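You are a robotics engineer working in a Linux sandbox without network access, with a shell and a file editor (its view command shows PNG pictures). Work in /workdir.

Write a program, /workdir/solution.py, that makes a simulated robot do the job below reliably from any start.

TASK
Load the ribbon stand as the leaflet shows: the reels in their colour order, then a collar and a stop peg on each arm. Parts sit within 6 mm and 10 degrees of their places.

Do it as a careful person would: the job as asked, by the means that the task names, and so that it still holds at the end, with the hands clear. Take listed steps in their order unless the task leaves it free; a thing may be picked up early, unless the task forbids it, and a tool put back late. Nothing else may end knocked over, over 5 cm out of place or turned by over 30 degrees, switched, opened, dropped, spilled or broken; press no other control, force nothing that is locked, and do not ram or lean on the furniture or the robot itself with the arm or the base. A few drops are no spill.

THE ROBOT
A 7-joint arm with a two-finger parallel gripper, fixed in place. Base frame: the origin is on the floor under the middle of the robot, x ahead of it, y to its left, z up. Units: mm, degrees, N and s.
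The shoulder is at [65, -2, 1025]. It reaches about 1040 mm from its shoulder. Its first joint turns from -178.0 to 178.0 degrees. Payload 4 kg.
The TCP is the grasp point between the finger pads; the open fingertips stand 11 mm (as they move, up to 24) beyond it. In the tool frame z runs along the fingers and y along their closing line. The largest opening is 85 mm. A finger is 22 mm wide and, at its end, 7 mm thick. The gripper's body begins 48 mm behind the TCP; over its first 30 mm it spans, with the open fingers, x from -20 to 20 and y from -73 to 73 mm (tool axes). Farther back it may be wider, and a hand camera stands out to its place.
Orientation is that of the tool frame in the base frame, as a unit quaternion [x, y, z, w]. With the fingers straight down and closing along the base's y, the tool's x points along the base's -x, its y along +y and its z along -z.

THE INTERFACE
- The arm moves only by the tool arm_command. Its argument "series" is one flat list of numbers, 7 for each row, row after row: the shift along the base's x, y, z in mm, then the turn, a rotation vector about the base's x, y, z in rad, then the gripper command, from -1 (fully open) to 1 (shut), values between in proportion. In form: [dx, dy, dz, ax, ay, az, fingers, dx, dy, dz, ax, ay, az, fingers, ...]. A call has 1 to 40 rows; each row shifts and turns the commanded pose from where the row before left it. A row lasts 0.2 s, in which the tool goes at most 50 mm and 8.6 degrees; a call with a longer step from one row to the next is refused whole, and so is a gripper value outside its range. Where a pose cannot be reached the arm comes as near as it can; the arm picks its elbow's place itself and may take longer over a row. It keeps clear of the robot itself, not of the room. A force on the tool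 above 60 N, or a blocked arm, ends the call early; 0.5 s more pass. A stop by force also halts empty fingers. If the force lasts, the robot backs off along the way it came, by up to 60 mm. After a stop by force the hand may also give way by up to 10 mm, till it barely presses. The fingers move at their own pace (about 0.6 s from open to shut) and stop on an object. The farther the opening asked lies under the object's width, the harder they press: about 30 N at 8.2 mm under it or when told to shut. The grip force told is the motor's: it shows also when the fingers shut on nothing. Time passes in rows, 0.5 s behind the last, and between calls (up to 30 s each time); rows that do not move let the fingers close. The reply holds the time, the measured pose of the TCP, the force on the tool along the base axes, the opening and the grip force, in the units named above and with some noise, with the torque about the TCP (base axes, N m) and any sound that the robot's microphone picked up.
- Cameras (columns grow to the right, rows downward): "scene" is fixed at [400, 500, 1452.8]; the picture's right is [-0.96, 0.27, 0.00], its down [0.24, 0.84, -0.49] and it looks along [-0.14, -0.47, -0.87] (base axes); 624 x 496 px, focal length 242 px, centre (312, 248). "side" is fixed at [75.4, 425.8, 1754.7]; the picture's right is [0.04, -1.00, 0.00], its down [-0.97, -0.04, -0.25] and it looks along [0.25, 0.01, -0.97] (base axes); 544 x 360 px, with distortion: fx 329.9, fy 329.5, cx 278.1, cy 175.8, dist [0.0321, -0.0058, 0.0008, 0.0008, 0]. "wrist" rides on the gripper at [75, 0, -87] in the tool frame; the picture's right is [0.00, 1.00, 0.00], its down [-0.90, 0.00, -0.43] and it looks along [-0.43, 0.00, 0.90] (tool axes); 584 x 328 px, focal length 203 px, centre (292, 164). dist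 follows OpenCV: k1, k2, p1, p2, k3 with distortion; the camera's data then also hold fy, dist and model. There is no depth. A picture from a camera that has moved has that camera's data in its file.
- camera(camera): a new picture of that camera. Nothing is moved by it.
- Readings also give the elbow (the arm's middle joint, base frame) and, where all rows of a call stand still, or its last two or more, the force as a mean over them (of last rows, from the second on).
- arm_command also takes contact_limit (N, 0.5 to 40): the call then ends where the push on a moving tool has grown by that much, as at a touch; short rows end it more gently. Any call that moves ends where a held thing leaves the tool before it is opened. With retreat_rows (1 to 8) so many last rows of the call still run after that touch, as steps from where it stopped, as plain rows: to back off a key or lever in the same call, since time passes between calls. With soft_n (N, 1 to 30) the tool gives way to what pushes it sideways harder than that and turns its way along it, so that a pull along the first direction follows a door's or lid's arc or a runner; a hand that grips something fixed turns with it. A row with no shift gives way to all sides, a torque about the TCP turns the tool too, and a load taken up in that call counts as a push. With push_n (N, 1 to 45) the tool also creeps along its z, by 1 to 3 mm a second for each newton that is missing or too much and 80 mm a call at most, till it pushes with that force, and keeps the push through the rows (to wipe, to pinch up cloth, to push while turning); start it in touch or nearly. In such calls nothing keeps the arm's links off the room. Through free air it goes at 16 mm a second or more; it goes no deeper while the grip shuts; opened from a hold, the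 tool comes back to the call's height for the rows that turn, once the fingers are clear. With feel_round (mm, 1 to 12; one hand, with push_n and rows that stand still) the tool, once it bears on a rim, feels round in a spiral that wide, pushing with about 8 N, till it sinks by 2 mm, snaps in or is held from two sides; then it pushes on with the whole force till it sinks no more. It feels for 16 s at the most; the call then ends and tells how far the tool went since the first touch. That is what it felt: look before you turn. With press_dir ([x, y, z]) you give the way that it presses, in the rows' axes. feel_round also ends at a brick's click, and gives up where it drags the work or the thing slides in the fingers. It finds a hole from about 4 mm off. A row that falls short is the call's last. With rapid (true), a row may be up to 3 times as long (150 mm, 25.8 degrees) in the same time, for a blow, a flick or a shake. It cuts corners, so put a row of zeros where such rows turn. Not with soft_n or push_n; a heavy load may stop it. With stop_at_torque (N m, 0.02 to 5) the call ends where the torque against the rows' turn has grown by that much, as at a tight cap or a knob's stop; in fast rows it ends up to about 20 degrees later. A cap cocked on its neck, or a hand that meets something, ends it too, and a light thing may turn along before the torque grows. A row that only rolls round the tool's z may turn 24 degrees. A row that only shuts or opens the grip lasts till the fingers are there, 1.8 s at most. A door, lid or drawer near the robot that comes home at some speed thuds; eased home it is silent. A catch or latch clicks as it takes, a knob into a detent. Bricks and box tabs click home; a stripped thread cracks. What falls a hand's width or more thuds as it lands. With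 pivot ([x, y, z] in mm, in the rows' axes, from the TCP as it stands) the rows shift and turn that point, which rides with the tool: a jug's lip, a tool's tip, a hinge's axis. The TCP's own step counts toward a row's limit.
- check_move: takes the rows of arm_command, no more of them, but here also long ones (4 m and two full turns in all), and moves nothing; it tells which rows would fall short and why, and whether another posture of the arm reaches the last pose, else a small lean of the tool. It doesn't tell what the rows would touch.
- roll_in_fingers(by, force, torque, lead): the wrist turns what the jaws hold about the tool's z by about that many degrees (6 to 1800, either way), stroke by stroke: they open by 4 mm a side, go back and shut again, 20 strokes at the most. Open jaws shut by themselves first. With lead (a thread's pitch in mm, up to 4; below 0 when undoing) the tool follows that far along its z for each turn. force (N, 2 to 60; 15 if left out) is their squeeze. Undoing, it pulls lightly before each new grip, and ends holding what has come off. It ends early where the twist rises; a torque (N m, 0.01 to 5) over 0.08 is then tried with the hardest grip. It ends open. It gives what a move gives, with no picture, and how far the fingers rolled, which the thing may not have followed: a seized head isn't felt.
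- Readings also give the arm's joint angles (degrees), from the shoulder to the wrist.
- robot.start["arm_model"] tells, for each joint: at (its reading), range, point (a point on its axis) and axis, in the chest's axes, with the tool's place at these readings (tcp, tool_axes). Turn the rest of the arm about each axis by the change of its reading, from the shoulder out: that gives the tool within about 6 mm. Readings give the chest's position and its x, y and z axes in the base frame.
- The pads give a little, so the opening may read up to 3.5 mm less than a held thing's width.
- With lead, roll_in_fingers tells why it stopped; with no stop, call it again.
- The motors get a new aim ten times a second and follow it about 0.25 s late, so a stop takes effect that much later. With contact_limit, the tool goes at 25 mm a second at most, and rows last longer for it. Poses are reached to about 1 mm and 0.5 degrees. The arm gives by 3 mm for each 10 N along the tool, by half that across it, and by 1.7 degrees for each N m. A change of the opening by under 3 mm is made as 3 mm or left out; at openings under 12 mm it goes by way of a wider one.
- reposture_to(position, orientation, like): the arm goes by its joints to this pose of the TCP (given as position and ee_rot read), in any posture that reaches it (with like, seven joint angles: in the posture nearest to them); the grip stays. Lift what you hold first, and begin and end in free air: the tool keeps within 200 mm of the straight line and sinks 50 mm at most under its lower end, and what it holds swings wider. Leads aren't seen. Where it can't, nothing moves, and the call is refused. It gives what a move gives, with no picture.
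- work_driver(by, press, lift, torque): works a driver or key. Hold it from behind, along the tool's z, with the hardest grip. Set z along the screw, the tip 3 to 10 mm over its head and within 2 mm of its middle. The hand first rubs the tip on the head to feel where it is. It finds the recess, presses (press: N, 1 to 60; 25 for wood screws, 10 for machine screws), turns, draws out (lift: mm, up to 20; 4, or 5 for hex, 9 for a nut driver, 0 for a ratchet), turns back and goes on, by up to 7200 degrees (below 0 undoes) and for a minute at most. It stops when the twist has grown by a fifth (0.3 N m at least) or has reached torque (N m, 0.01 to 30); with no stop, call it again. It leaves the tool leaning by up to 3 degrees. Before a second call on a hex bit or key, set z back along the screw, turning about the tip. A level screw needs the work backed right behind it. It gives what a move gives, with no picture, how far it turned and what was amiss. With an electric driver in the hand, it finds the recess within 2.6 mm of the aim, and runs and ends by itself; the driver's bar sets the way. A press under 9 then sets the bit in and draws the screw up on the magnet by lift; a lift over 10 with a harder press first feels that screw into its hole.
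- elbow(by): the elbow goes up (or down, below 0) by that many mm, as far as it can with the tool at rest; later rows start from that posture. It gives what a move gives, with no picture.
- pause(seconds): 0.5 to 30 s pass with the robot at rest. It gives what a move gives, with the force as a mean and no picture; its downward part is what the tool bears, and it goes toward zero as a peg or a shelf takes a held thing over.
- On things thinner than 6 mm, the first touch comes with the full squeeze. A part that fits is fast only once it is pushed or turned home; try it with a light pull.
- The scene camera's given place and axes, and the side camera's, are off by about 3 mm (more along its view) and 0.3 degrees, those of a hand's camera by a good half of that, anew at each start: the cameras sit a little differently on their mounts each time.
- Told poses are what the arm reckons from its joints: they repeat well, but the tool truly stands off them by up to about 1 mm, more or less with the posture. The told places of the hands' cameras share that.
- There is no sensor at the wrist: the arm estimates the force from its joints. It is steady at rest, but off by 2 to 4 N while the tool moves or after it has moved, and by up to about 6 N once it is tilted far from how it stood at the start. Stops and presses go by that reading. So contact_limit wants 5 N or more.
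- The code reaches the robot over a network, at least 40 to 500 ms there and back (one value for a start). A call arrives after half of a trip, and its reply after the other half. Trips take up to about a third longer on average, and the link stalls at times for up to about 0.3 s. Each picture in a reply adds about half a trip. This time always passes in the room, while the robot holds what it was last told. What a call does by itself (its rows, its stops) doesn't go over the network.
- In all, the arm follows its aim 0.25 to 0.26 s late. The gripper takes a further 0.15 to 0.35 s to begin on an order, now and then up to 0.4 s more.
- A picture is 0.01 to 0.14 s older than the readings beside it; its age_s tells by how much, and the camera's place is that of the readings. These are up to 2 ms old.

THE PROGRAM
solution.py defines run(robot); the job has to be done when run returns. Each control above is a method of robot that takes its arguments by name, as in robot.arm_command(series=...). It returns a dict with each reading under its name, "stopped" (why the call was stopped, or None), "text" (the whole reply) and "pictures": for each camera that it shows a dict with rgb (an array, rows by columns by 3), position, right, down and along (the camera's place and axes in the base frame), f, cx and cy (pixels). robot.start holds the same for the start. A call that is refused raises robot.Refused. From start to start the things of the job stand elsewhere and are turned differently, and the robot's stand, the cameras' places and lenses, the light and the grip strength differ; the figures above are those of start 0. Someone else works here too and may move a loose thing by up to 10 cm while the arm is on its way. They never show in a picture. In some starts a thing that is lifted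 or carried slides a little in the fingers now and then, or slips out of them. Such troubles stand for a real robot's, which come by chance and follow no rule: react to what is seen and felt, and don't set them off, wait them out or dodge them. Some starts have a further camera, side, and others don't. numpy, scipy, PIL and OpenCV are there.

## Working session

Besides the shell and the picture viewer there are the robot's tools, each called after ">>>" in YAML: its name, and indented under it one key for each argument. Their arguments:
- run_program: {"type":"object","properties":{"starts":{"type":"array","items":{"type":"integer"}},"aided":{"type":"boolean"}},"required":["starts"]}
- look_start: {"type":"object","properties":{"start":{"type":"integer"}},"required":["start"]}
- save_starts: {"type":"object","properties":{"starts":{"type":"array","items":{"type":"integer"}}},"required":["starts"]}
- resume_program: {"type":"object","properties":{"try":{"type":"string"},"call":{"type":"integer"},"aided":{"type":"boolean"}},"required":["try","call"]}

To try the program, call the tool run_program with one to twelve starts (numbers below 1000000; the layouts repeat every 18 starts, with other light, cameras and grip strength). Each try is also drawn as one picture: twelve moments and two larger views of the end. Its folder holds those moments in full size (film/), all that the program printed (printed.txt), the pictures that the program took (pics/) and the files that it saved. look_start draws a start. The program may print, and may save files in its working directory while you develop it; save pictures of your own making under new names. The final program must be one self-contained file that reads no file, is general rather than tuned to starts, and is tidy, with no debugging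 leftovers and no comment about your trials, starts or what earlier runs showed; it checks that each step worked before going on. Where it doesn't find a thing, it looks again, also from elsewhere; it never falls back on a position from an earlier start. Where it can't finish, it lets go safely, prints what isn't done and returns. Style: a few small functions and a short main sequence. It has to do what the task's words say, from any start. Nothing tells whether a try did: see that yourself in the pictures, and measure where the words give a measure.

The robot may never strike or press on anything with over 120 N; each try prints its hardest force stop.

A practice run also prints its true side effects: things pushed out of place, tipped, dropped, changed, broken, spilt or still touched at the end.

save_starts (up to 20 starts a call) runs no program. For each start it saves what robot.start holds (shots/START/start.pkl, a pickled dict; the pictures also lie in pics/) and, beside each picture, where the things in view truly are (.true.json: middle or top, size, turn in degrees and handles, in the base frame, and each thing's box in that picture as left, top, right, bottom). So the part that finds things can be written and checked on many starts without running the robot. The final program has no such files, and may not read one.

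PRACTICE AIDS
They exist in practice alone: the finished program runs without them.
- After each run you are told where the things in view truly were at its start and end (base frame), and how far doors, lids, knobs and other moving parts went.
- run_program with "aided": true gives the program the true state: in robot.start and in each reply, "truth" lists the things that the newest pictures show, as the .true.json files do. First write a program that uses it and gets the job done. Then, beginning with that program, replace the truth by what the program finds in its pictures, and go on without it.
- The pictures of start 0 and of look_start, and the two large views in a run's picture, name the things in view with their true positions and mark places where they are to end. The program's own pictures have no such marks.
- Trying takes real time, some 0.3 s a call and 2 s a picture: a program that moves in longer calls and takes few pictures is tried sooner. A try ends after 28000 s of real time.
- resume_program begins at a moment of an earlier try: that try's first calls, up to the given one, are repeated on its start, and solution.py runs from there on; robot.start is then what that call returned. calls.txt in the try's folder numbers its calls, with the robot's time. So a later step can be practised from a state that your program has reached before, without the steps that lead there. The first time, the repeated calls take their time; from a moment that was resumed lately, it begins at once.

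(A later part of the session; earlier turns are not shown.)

View /workdir/v/m_scene_0.png

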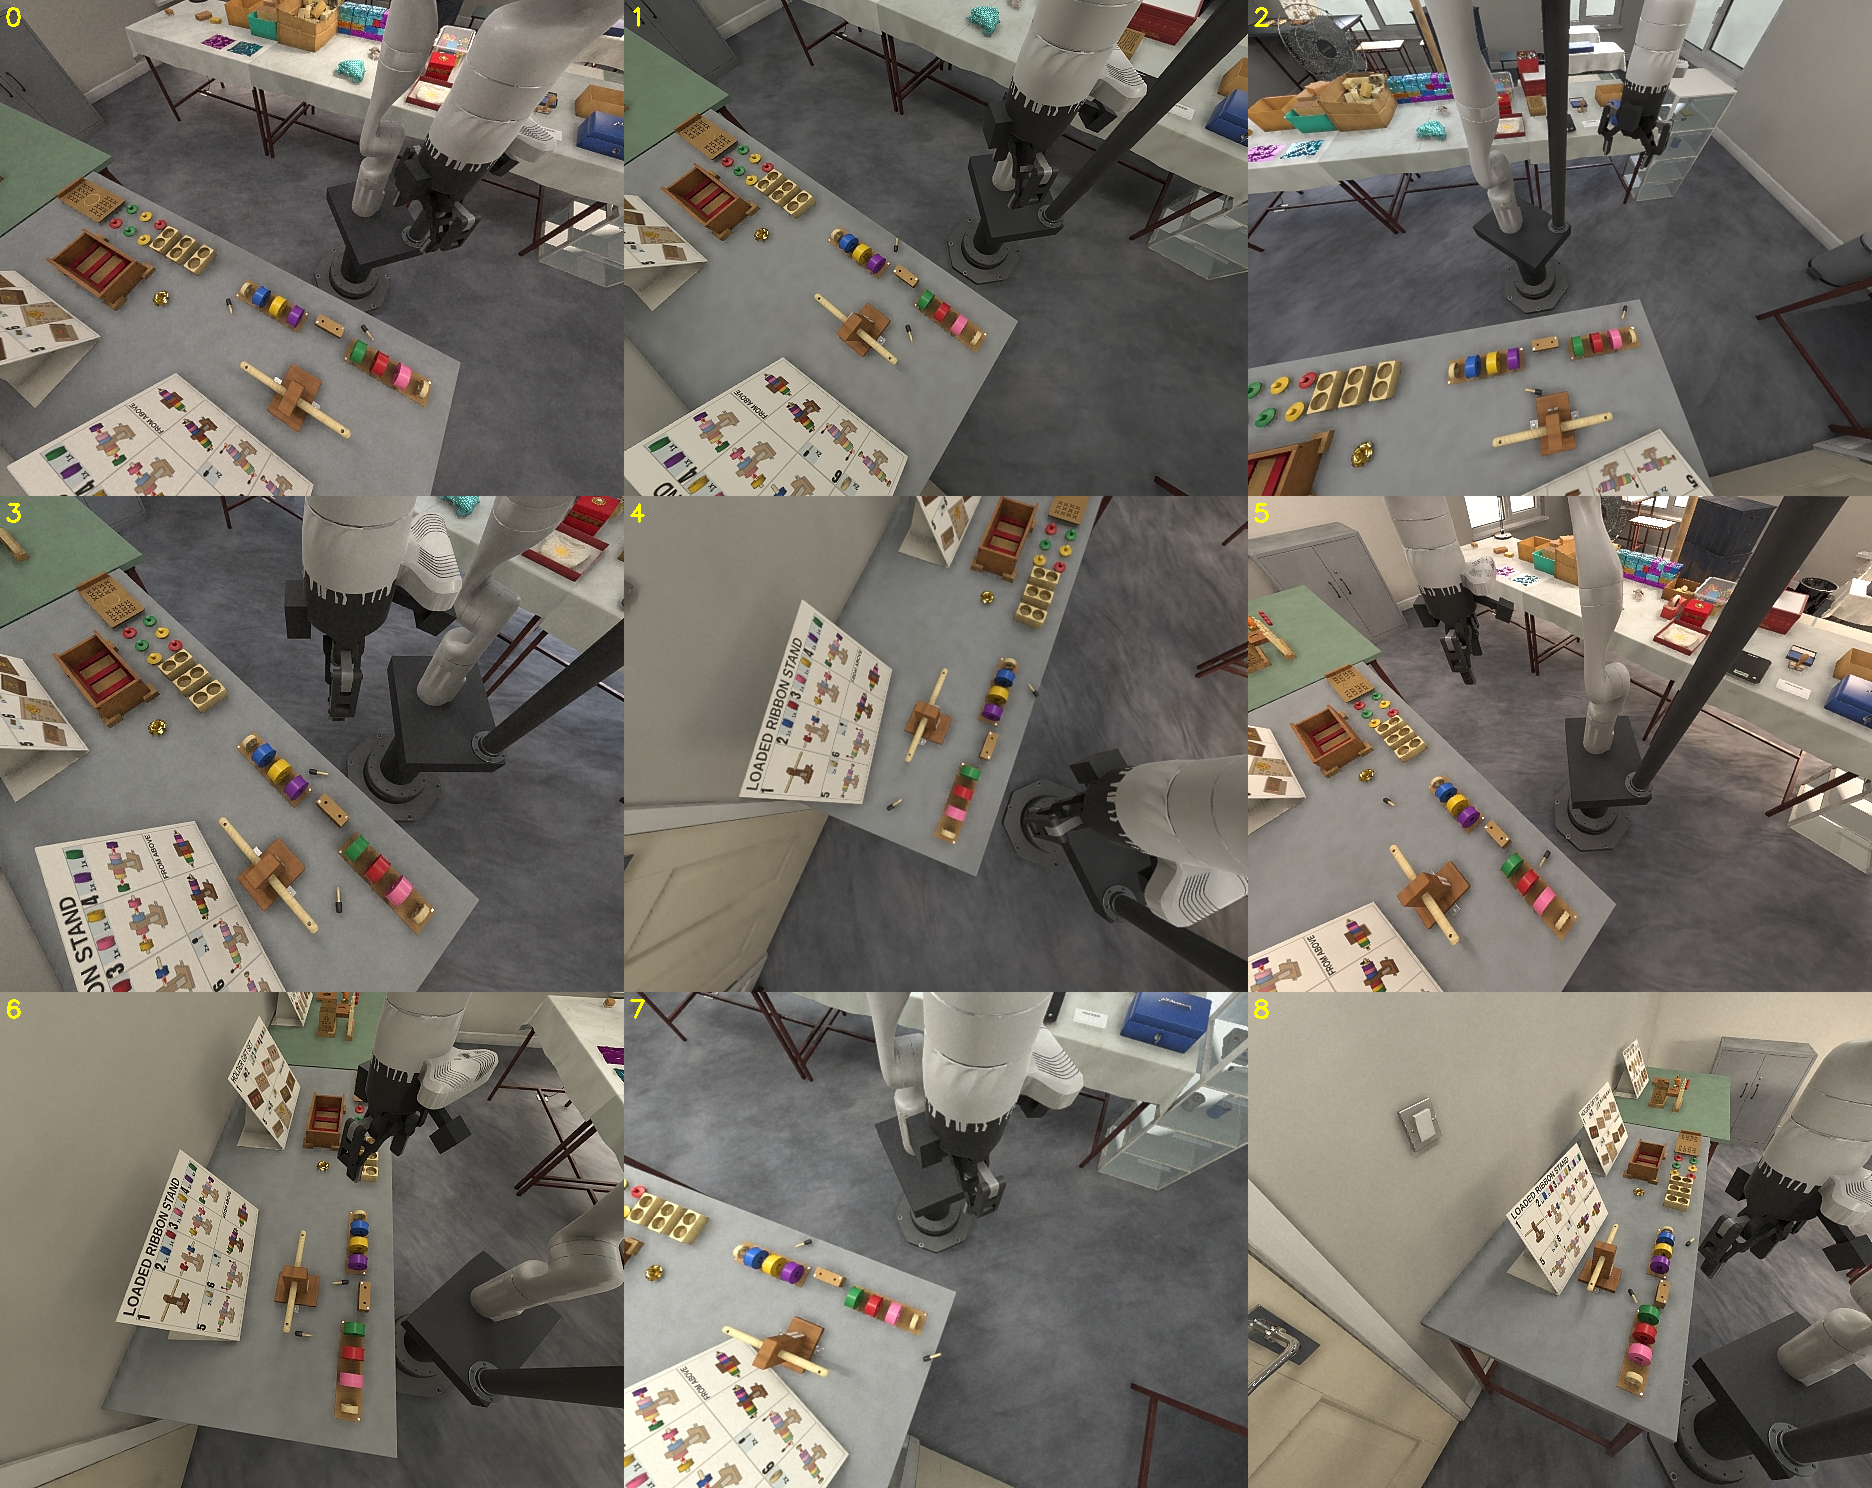

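View /workdir/v/m_scene_9.png

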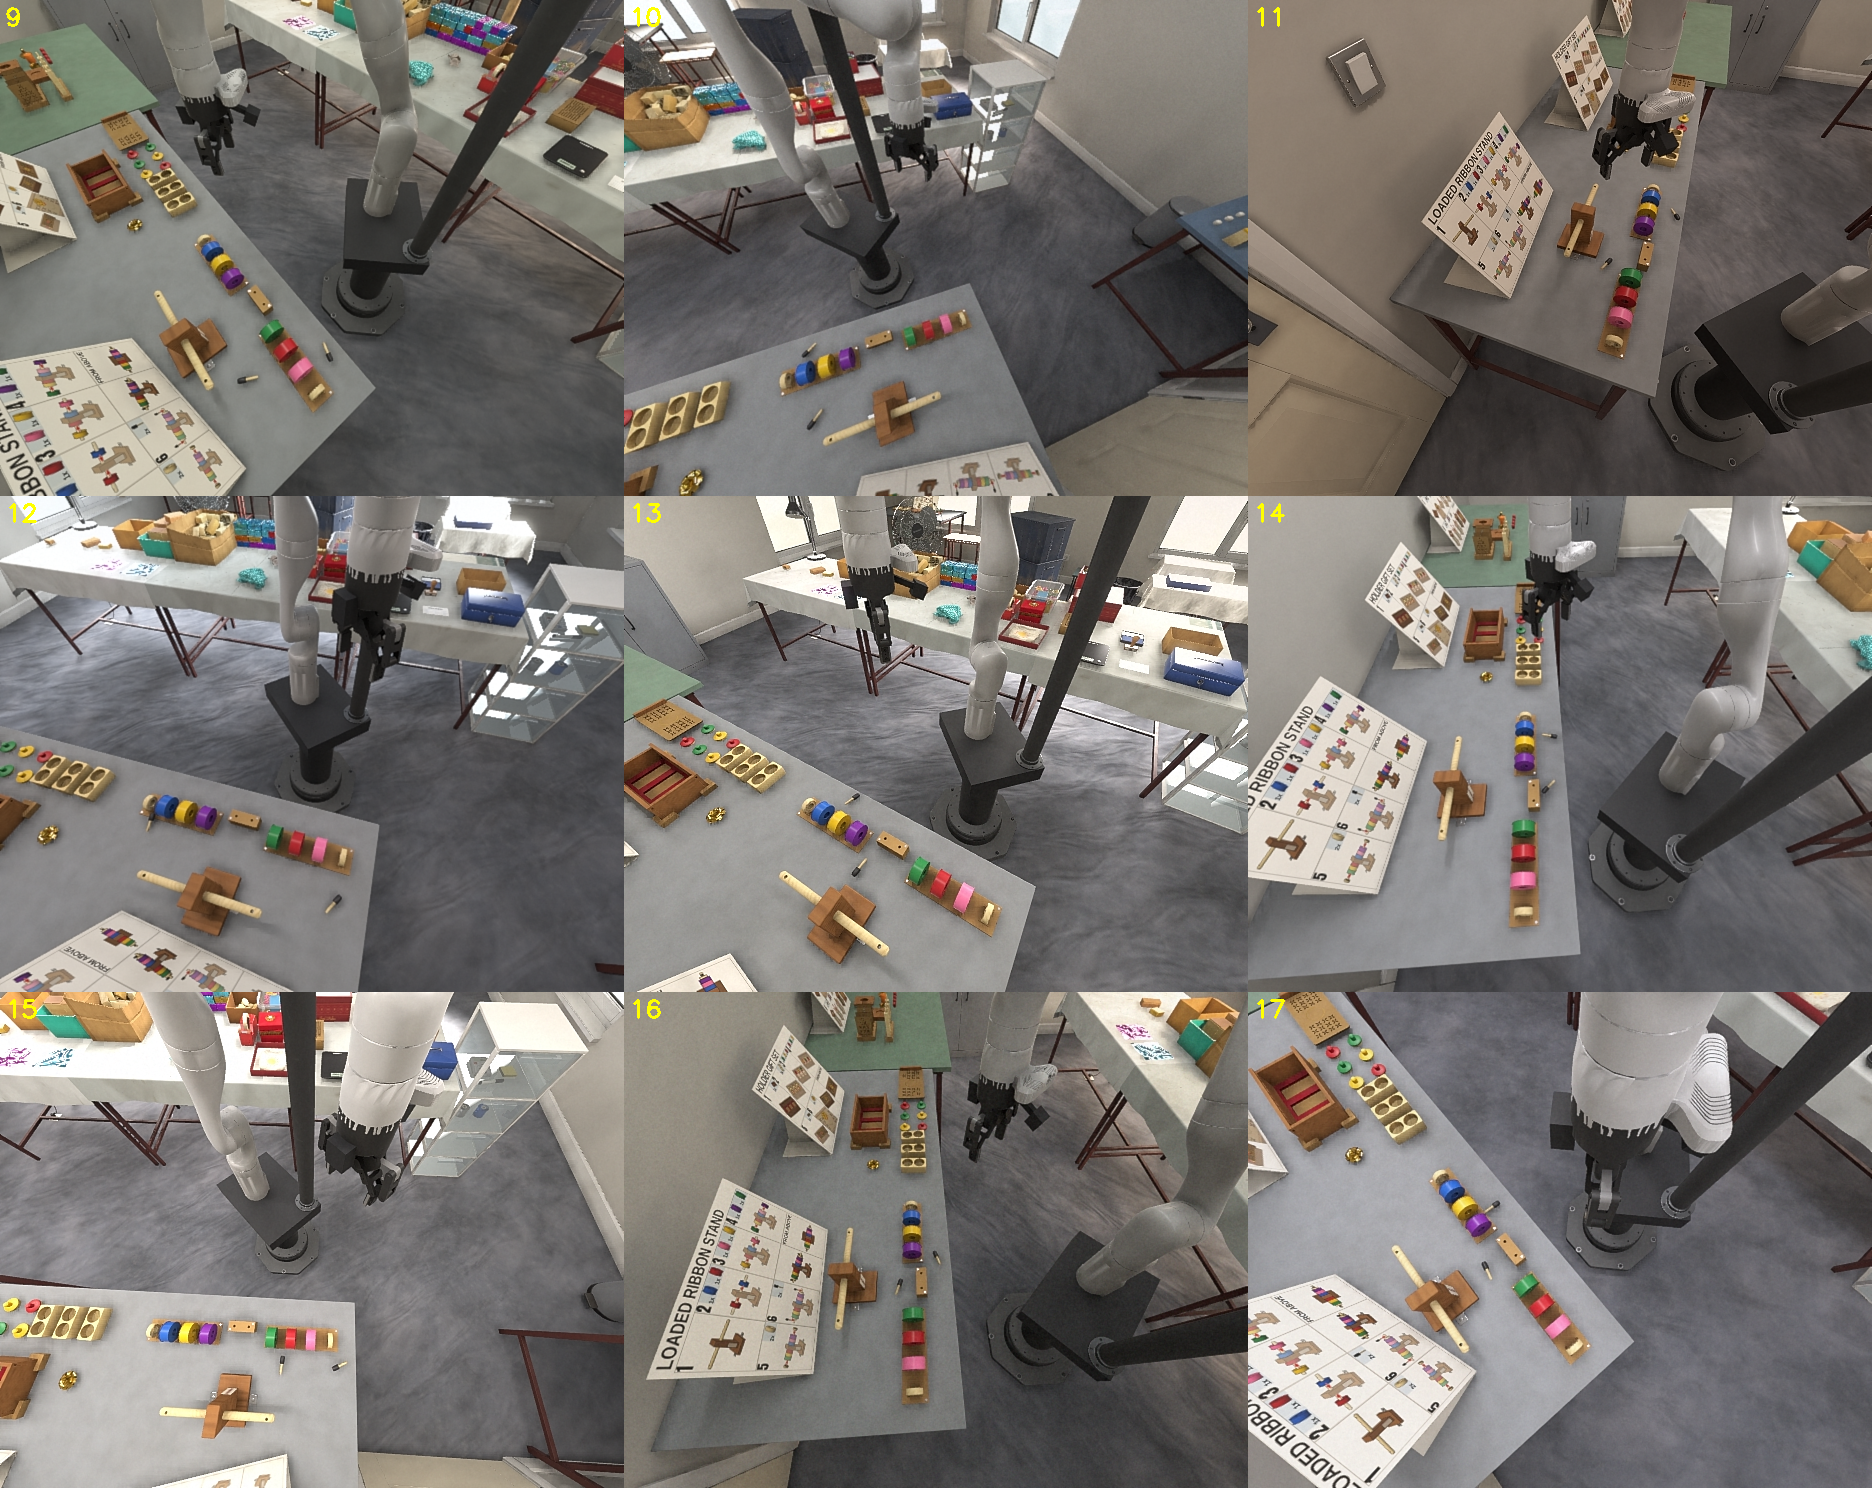

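View /workdir/v/m_side_0.png

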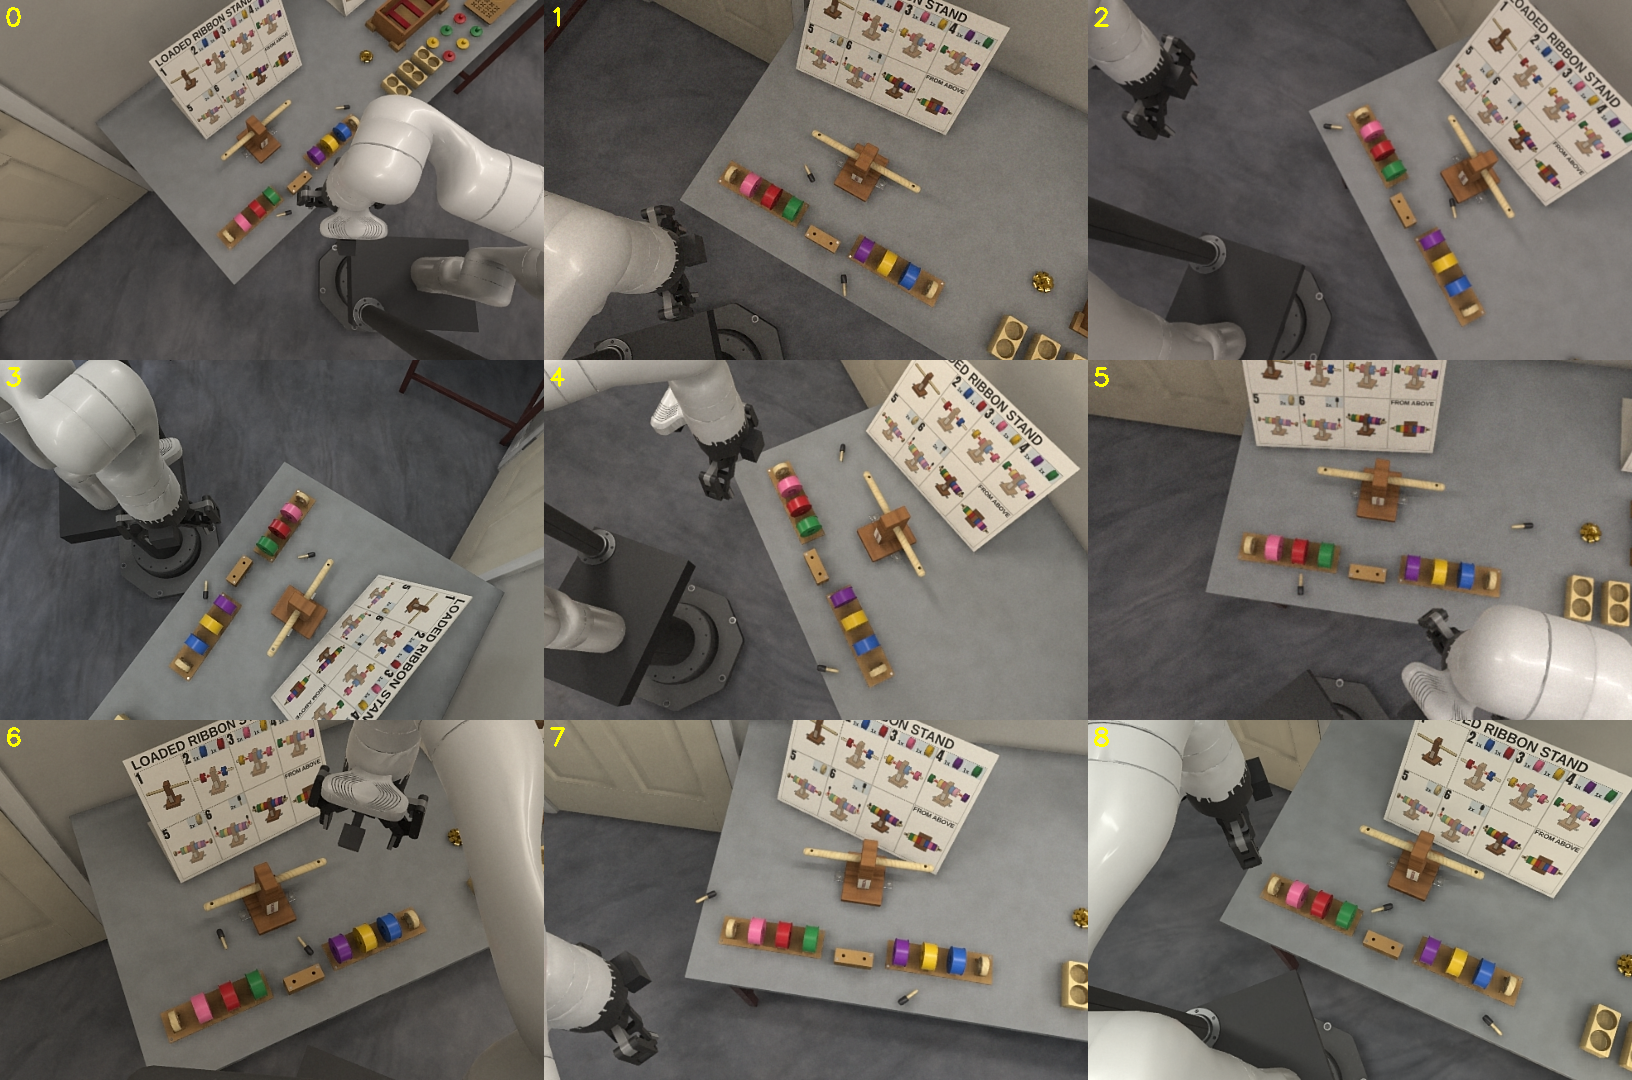

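```bash
cd /workdir; cat > geo.py <<'E'
import numpy as np, json, cv2, pickle
from PIL import Image
def load(path):
    c=json.load(open(path.replace('.png','.json')))
    for k in ('position','right','down','along'): c[k]=np.array(c[k],float)
    c['rgb']=np.array(Image.open(path).convert('RGB'))
    return c
def axes(c):
    M=np.array([c['right'],c['down'],c['along']],float)
    u,_,v=np.linalg.svd(M); return u@v
def proj(c,P):
    q=(np.asarray(P,float)-c['position'])@axes(c).T
    x=q[...,0]/q[...,2]; y=q[...,1]/q[...,2]
    if 'dist' in c:
        k1,k2,p1,p2,k3=c['dist']; r=x*x+y*y; s=1+k1*r+k2*r*r+k3*r**3
        x,y=x*s+2*p1*x*y+p2*(r+2*x*x), y*s+p1*(r+2*y*y)+2*p2*x*y
    return np.stack([c['cx']+c['f']*x,c['cy']+c.get('fy',c['f'])*y],-1)
def ray(c,uv):
    uv=np.array(uv,float)
    x=(uv[0]-c['cx'])/c['f']; y=(uv[1]-c['cy'])/c.get('fy',c['f'])
    if 'dist' in c:
        K=np.array([[c['f'],0,c['cx']],[0,c['fy'],c['cy']],[0,0,1]])
        x,y=cv2.undistortPoints(uv.reshape(1,1,2),K,np.array(c['dist'],float)).ravel()
    d=np.array([x,y,1])@axes(c); return d/np.linalg.norm(d)
def onz(c,uv,z):
    d=ray(c,uv); return c['position']+d*(z-c['position'][2])/d[2]
def tri(obs):
    A=np.zeros((3,3));b=np.zeros(3)
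    for c,uv in obs:
        d=ray(c,uv);M=np.eye(3)-np.outer(d,d);A+=M;b+=M@c['position']
    P=np.linalg.solve(A,b)
    return P.round(1),[ (proj(c,P)-uv).round(1) for c,uv in obs]
def zoom(path,out,box=None,k=3):
    im=cv2.imread(path)
    if box: im=im[box[1]:box[3],box[0]:box[2]]
    cv2.imwrite(out,cv2.resize(im,None,fx=k,fy=k,interpolation=cv2.INTER_CUBIC))
E
python3 -c "
from geo import *
a=load('shots/0/pics/000_scene.png');b=load('shots/0/pics/000_side.png')
print(tri([(a,(241,364)),(b,(291,101))]))
print(tri([(a,(350,436)),(b,(223,158))]))
print(tri([(a,(176,374)),(b,(302,66))]))
print(tri([(a,(8,467)),(b,(272,-25))]))
print(onz(b,(208,138),735))
"
```

```text
(array([546. , 410.7, 844.8]), [array([-1.4, -2.2]), array([-1.8,  0.8])])
(array([353.3, 597.5, 867. ]), [array([-1.1, -3.3]), array([-1.9, -0.1])])
(array([746.4, 371.7, 721.8]), [array([-1.2, -1.3]), array([-1.1,  0.8])])
(array([883.5, 476.5, 962.9]), [array([-2.7,  0.1]), array([-0.3,  1.1])])
[461.41007528 671.76053824 735.        ]
```

```bash
cd /workdir; cat > lib0.py <<'E'
import numpy as np, pickle
from scipy.spatial.transform import Rotation as Rot
Z=np.array([0,0,1.0])
def unit(v): v=np.asarray(v,float); return v/np.linalg.norm(v)
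def hd(a): a=np.radians(a); return np.array([np.cos(a),np.sin(a),0])
def ori(heading,pitch=0):
    """camera looks toward heading; pitch>0 tips the fingers toward heading"""
    f=hd(heading); p=np.radians(pitch)
    z=-Z*np.cos(p)+f*np.sin(p); x=-f*np.cos(p)-Z*np.sin(p)
    return Rot.from_matrix(np.column_stack([x,np.cross(z,x),z]))
class Arm:
    def __init__(s,robot):
        s.r=robot; s.last=robot.start; s.p=np.array(robot.start['position'],float); s.R=Rot.from_quat(robot.start['ee_rot']); s.g=-1
    def go(s,p=None,R=None,g=None,step=45,rest=0,**kw):
        p=s.p if p is None else np.array(p,float); R=s.R if R is None else R
        if g is not None: s.g=g
        d=p-s.p; w=(R*s.R.inv()).as_rotvec()
        n=int(max(1,np.ceil(np.linalg.norm(d)/step),np.ceil(np.degrees(np.linalg.norm(w))/8)))
        rows=[[*(d/n),*(w/n),s.g]]*n+[[0]*6+[s.g]]*rest
        for i in range(0,len(rows),40):
            s.last=s.r.arm_command(series=[float(x) for r in rows[i:i+40] for x in r],**kw)
            if s.last['stopped']: break
        s.p,s.R=p,R
        if s.last['stopped']:
            print('STOP',s.last['stopped']); s.p=np.array(s.last['position']); s.R=Rot.from_quat(s.last['ee_rot'])
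        return s.last
    def cam_at(s,c,R):
        return s.go(np.array(c)-R.apply([75,0,-87]),R)
    def shot(s,cam='wrist'):
        return s.r.camera(camera=cam)['pictures'][cam]
E
cat lib0.py > solution.py; cat >> solution.py <<'E'
def run(robot):
    a=Arm(robot)
    n=hd(45);u=hd(135)
    C=np.array([334.5,391,0]); S=np.array([450,504,0]); L=np.array([655,575,0])
    r=a.go(C+Z*1100,ori(45)); print(r['text']); print(r.keys(), r['pictures'].keys())
    a.shot()
    r=a.cam_at(S-n*60+Z*1100,ori(45,15)); print(r['text']); a.shot()
    r=a.cam_at(S+n*20+Z*1090,ori(45,15)); a.shot()
    r=a.cam_at(S+n*20+u*110+Z*1090,ori(45,15)); a.shot()
    r=a.cam_at(S+n*20-u*110+Z*1090,ori(45,15)); a.shot()
    r=a.cam_at(S+n*20-u*130+Z*1020,ori(45,10)); a.shot()
    r=a.cam_at(S+n*20-u*130+Z*1090,ori(45,10))
    r=a.cam_at(S-n*50+Z*1060,ori(45,-20)); a.shot()
    r=a.cam_at(S-n*170+Z*960,ori(45,20)); a.shot()
    r=a.cam_at(C-n*40+Z*930,ori(45,-10)); a.shot()
    r=a.cam_at(C-n*40+u*180+Z*950,ori(45,-10)); a.shot()
    r=a.cam_at(C-n*40-u*180+Z*950,ori(45,-10)); a.shot()
    r=a.cam_at(S-u*230+Z*1050,ori(135,0)); print(r['text']); a.shot()
    r=a.cam_at(S-u*230+Z*950,ori(135,10)); print(r['text']); a.shot()
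    r=a.cam_at(S-u*230+Z*1100,ori(135,0))
    r=a.cam_at(S-n*100+Z*1100,ori(45,0))
    r=a.cam_at(S+u*230+Z*1100,ori(-45,0)); print(r['text']); a.shot()
    r=a.cam_at(S+u*230+Z*950,ori(-45,10)); print(r['text']); a.shot()
    r=a.cam_at(S+u*230+Z*1100,ori(-45,0))
E
```

```text
(no output)
```

>>> run_program:
  starts: [0]
  aided: true

```text
start 0: the program ran to its end; ended at 41 s after 34 calls; force stops 0; side effects: none; picture: runs/003_start0/film.png
truly, at the start (base frame, mm): narrow ribbon reel middle [226.0, 499.0, 763.0], turned 130.0 degrees; narrow ribbon reel middle [443.0, 283.0, 763.0], turned 130.0 degrees; narrow ribbon reel middle [267.0, 458.0, 763.0], turned 130.0 degrees; narrow ribbon reel middle [484.0, 242.0, 763.0], turned 130.0 degrees; narrow ribbon reel middle [185.0, 540.0, 763.0], turned 130.0 degrees; narrow ribbon reel middle [402.0, 324.0, 763.0], turned 130.0 degrees; wooden collar middle [144.0, 581.0, 754.0], turned -49.0 degrees; stop peg middle [219.0, 417.0, 737.0], turned 17.0 degrees; wooden collar middle [525.0, 201.0, 754.0], turned -49.0 degrees; stop peg middle [582.0, 234.0, 737.0], turned 8.0 degrees
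truly, at the end (base frame, mm): narrow ribbon reel middle [226.0, 499.0, 763.0], turned 130.0 degrees; narrow ribbon reel middle [443.0, 283.0, 763.0], turned 130.0 degrees; narrow ribbon reel middle [267.0, 458.0, 763.0], turned 130.0 degrees; narrow ribbon reel middle [484.0, 242.0, 763.0], turned 130.0 degrees; narrow ribbon reel middle [185.0, 540.0, 763.0], turned 130.0 degrees; narrow ribbon reel middle [402.0, 324.0, 763.0], turned 130.0 degrees; wooden collar middle [144.0, 581.0, 754.0], turned -49.0 degrees; stop peg middle [219.0, 417.0, 737.0], turned 17.0 degrees; wooden collar middle [525.0, 201.0, 754.0], turned -49.0 degrees; stop peg middle [582.0, 234.0, 737.0], turned 8.0 degrees; leaflet middle [667.0, 591.0, 863.0], turned -47.0 degrees
nt', 'width', 'gripper_force', 'joint angles', 'elbow', "joints allow a turn about the tool's z of", 'chest position', 'chest axes', 'truth', 'pictures']) dict_keys([])
t: 3.7
position: [474.7, 529.2, 1036.0]
ee_rot: [-0.38, 0.916, 0.049, 0.118]
ft_force: [0.0, -0.6, 0.6]
moment: [0.15, 0.14, 0.12]
width: 85.2
gripper_force: 0.0
joint angles: [52.6, 41.7, -0.3, 48.9, 2.3, 74.8, 171.9]
elbow: [235.0, 219.0, 1339.0]
joints allow a turn about the tool's z of: [360.0, -10.0]
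chest position: [-0.1, -0.1, 1024.8]
chest axes: [[1.0, 0.0, 0.0], [0.0, 1.0, 0.0], [0.0, 0.0, 1.0]]
t: 29.2
position: [558.6, 275.8, 837.6]
ee_rot: [-0.564, 0.825, 0.013, -0.011]
ft_force: [0.2, -0.6, 0.7]
moment: [-0.02, 0.04, 0.15]
width: 85.2
gripper_force: 0.1
joint angles: [0.6, 88.7, -109.2, 72.6, 92.6, 108.7, 175.4]
elbow: [481.1, -9.2, 1040.0]
out of reach, approached as far as the arm can: row 4 (row 4: joint 7 at its end (1 is at the shoulder); short by 12.0 mm and 6.0 degrees)
joints allow a turn about the tool's z of: [350.0, 0.0]
chest position: [-0.1, -0.1, 1024.8]
chest axes: [[1.0, 0.0, 0.0], [0.0, 1.0, 0.0], [0.0, 0.0, 1.0]]
t: 30.3
position: [558.4, 275.5, 830.4]
ee_rot: [-0.562, 0.827, 0.019, -0.013]
ft_force: [0.1, -0.7, 0.2]
moment: [0.12, 0.0, 0.22]
width: 85.2
gripper_force: 0.0
joint angles: [0.8, 90.8, -111.6, 72.6, 94.7, 110.1, 175.4]
elbow: [481.0, -7.9, 1024.9]
out of reach, approached as far as the arm can: row 1 (row 1: joint 7 at its end (1 is at the shoulder); short by 36.0 mm and 4.0 degrees)
joints allow a turn about the tool's z of: [350.0, 0.0]
chest position: [-0.1, -0.1, 1024.8]
chest axes: [[1.0, 0.0, 0.0], [0.0, 1.0, 0.0], [0.0, 0.0, 1.0]]
t: 38.1
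position: [344.1, 487.6, 932.0]
ee_rot: [0.83, 0.557, -0.001, -0.045]
ft_force: [-0.4, -0.1, 0.0]
moment: [0.11, -0.07, 0.15]
width: 85.2
gripper_force: 0.0
joint angles: [28.3, 54.2, -66.2, 71.7, 45.3, 78.5, -21.2]
elbow: [362.0, 152.0, 1275.0]
joints allow a turn about the tool's z of: [220.0, -210.0]
chest position: [-0.1, -0.1, 1024.8]
chest axes: [[1.0, 0.0, 0.0], [0.0, 1.0, 0.0], [0.0, 0.0, 1.0]]
t: 39.8
position: [354.0, 477.4, 795.9]
ee_rot: [0.829, 0.558, 0.016, 0.04]
ft_force: [-1.4, 0.1, -0.4]
moment: [0.0, -0.13, 0.19]
width: 85.2
gripper_force: 0.1
joint angles: [34.7, 62.3, -55.4, 78.5, 56.6, 69.6, -29.9]
elbow: [369.1, 204.0, 1225.0]
joints allow a turn about the tool's z of: [220.0, -210.0]
chest position: [-0.1, -0.1, 1024.8]
chest axes: [[1.0, 0.0, 0.0], [0.0, 1.0, 0.0], [0.0, 0.0, 1.0]]
```

```bash
cd /workdir; ls runs/003_start0 runs/003_start0/pics runs/003_start0/film; cat runs/003_start0/calls.txt | cut -c1-150 | head -40; head -20 runs/003_start0/printed.txt
```

```text
runs/003_start0:
calls.txt
film
film.png
pics
printed.txt
solution.py

runs/003_start0/film:
00_0s.png
01_6s.png
02_6s.png
03_12s.png
04_17s.png
05_23s.png
06_23s.png
07_29s.png
08_35s.png
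09_41s.png
10_41s.png
11_41s.png

runs/003_start0/pics:
000_scene.json
000_scene.png
000_side.json
000_side.png
000_wrist.json
000_wrist.png
002_wrist.json
002_wrist.png
004_wrist.json
004_wrist.png
007_wrist.json
007_wrist.png
009_wrist.json
009_wrist.png
012_wrist.json
012_wrist.png
014_wrist.json
014_wrist.png
018_wrist.json
018_wrist.png
020_wrist.json
020_wrist.png
022_wrist.json
022_wrist.png
025_wrist.json
025_wrist.png
027_wrist.json
027_wrist.png
030_wrist.json
030_wrist.png
032_wrist.json
032_wrist.png
037_wrist.json
037_wrist.png
039_wrist.json
039_wrist.png
1 1.9 s arm_command
2 2.0 s camera
3 3.7 s arm_command
4 3.9 s camera
5 5.9 s arm_command
6 6.0 s camera
7 7.5 s arm_command
8 7.8 s camera
9 11.5 s arm_command
10 11.6 s camera
11 12.7 s arm_command
12 12.9 s camera
13 13.8 s arm_command
14 16.8 s arm_command
15 17.0 s camera
16 19.9 s arm_command
17 20.0 s camera
18 21.5 s arm_command
19 21.7 s camera
20 23.4 s arm_command
21 23.5 s camera
22 26.6 s arm_command
23 26.7 s camera
24 29.2 s arm_command
25 29.3 s camera
26 30.3 s arm_command
27 30.4 s camera
28 31.9 s arm_command
29 35.1 s arm_command
30 38.1 s arm_command
31 38.3 s camera
32 39.8 s arm_command
33 39.9 s camera
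34 41.4 s arm_command
t: 1.9
position: [335.9, 391.0, 1099.5]
ee_rot: [-0.383, 0.924, 0.0, -0.001]
ft_force: [-0.8, 0.6, -0.7]
moment: [-0.05, -0.17, 0.18]
width: 85.2
gripper_force: 0.1
joint angles: [53.1, 23.2, -2.5, 67.3, 1.0, 89.6, 169.5]
elbow: [164.1, 129.0, 1411.9]
joints allow a turn about the tool's z of: [360.0, -10.0]
chest position: [0.0, -0.0, 1024.8]
chest axes: [[1.0, 0.0, -0.0001], [0.0, 1.0, -0.0001], [0.0001, 0.0001, 1.0]]
dict_keys(['stopped', 'text', 't', 'position', 'ee_rot', 'ft_force', 'moment', 'width', 'gripper_force', 'joint angles', 'elbow', "joints allow a turn about the tool's z of", 'chest position', 'chest axes', 'truth', 'pictures']) dict_keys([])
t: 3.7
position: [474.7, 529.2, 1036.0]
ee_rot: [-0.38, 0.916, 0.049, 0.118]
ft_force: [0.0, -0.6, 0.6]
moment: [0.15, 0.14, 0.12]
width: 85.2
gripper_force: 0.0
```

View /workdir/runs/003_start0/film.png

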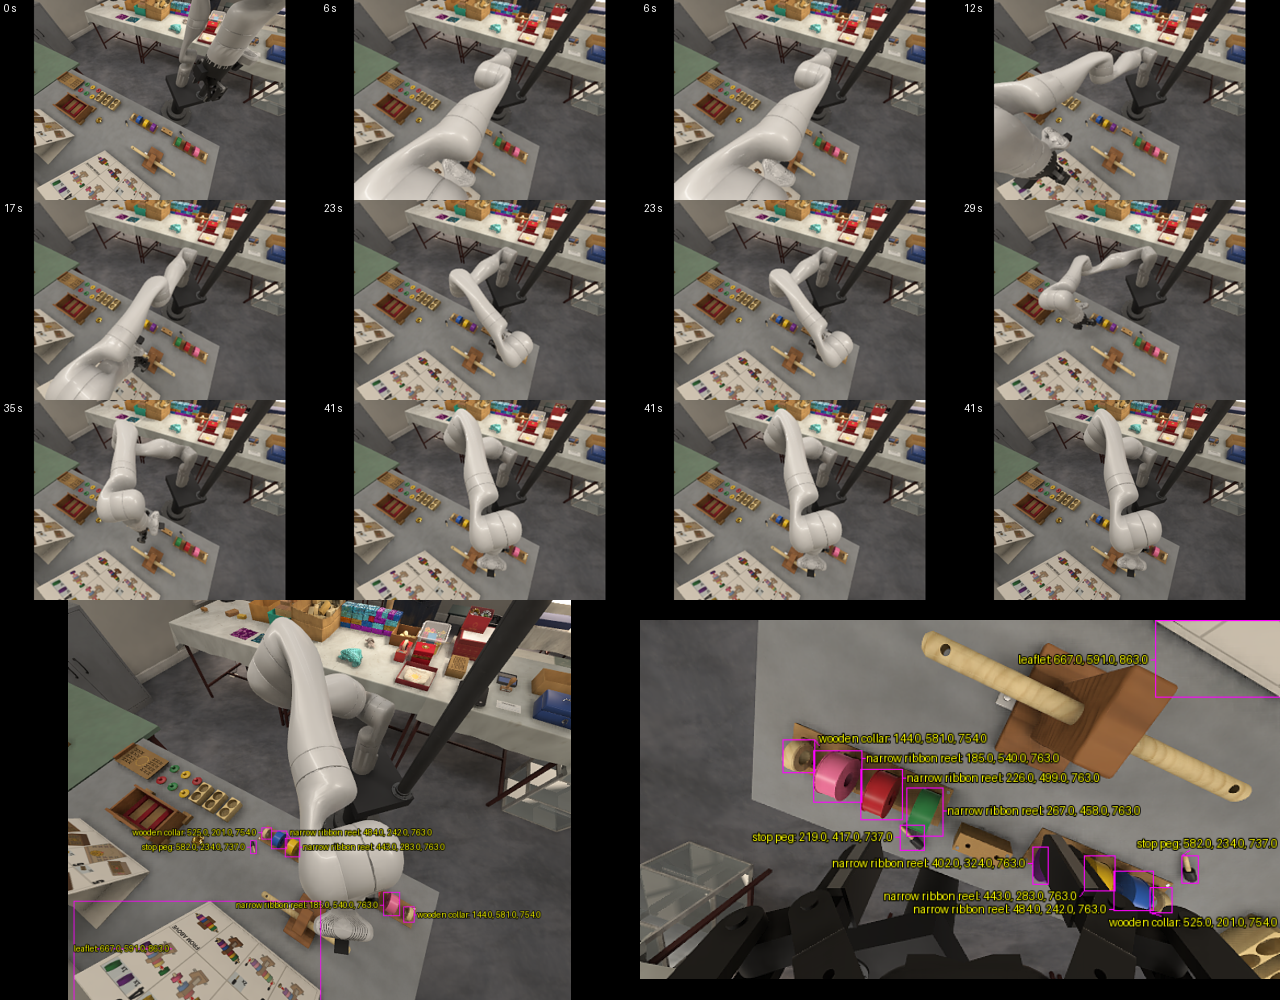

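```bash
cd /workdir; cat > mm.py <<'E'
import sys,cv2,numpy as np,os
out=sys.argv[1]; cols=int(sys.argv[2]); k=float(sys.argv[3]); rot=sys.argv[4]=='r'
ims=[]
for f in sys.argv[5:]:
    im=cv2.imread(f)
    if rot: im=im[::-1,::-1].copy()
    im=cv2.resize(im,None,fx=k,fy=k,interpolation=cv2.INTER_CUBIC)
    cv2.putText(im,os.path.basename(f)[:-4],(5,20),0,0.6,(0,255,255),2); ims.append(im)
h=max(i.shape[0] for i in ims);w=max(i.shape[1] for i in ims)
ims=[cv2.copyMakeBorder(i,0,h-i.shape[0],0,w-i.shape[1],0) for i in ims]
while len(ims)%cols: ims.append(np.zeros_like(ims[0]))
cv2.imwrite(out,np.vstack([np.hstack(ims[i:i+cols]) for i in range(0,len(ims),cols)]))
E
python3 mm.py v/a.png 3 1 r runs/003_start0/pics/0{02,04,07,09,12,14,18,20,22,25,27,30,32,37,39}_wrist.png
```

```text
(no output)
```

View /workdir/v/a.png

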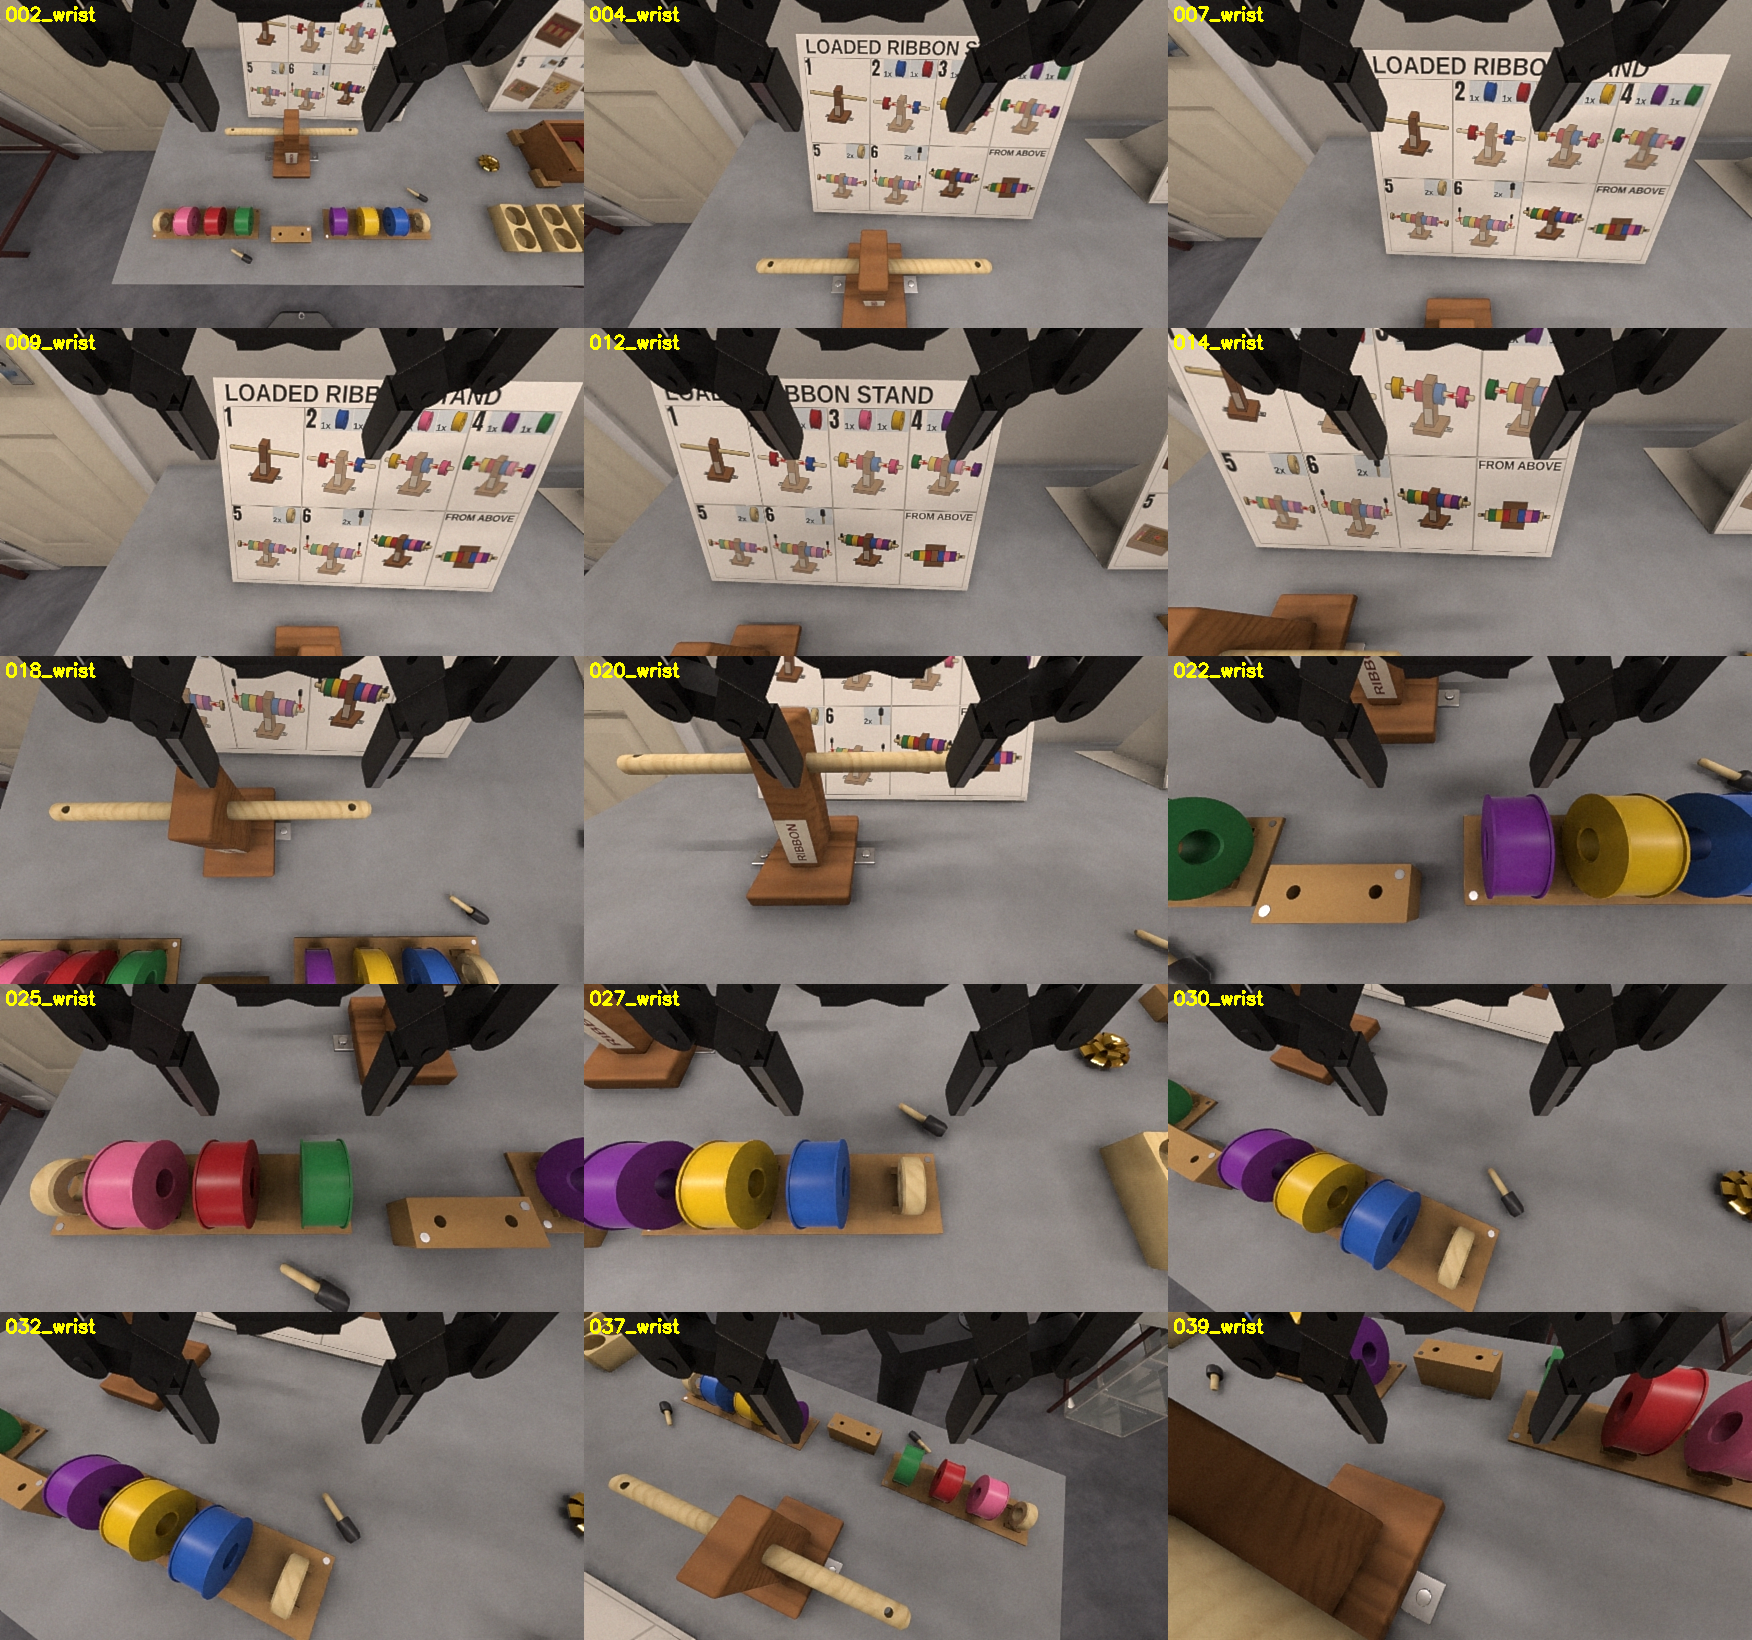

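```bash
cd /workdir; python3 -c "
import cv2,numpy as np
a=cv2.imread('runs/003_start0/pics/014_wrist.png')[::-1,::-1]
b=cv2.imread('runs/003_start0/pics/009_wrist.png')[::-1,::-1]
a=cv2.resize(a[20:235,30:430],None,fx=4,fy=4,interpolation=cv2.INTER_LANCZOS4)
b=cv2.resize(b[50:265,184:584],None,fx=4,fy=4,interpolation=cv2.INTER_LANCZOS4)
cv2.imwrite('v/a.png',np.vstack([a,b]))"
```

```text
(no output)
```

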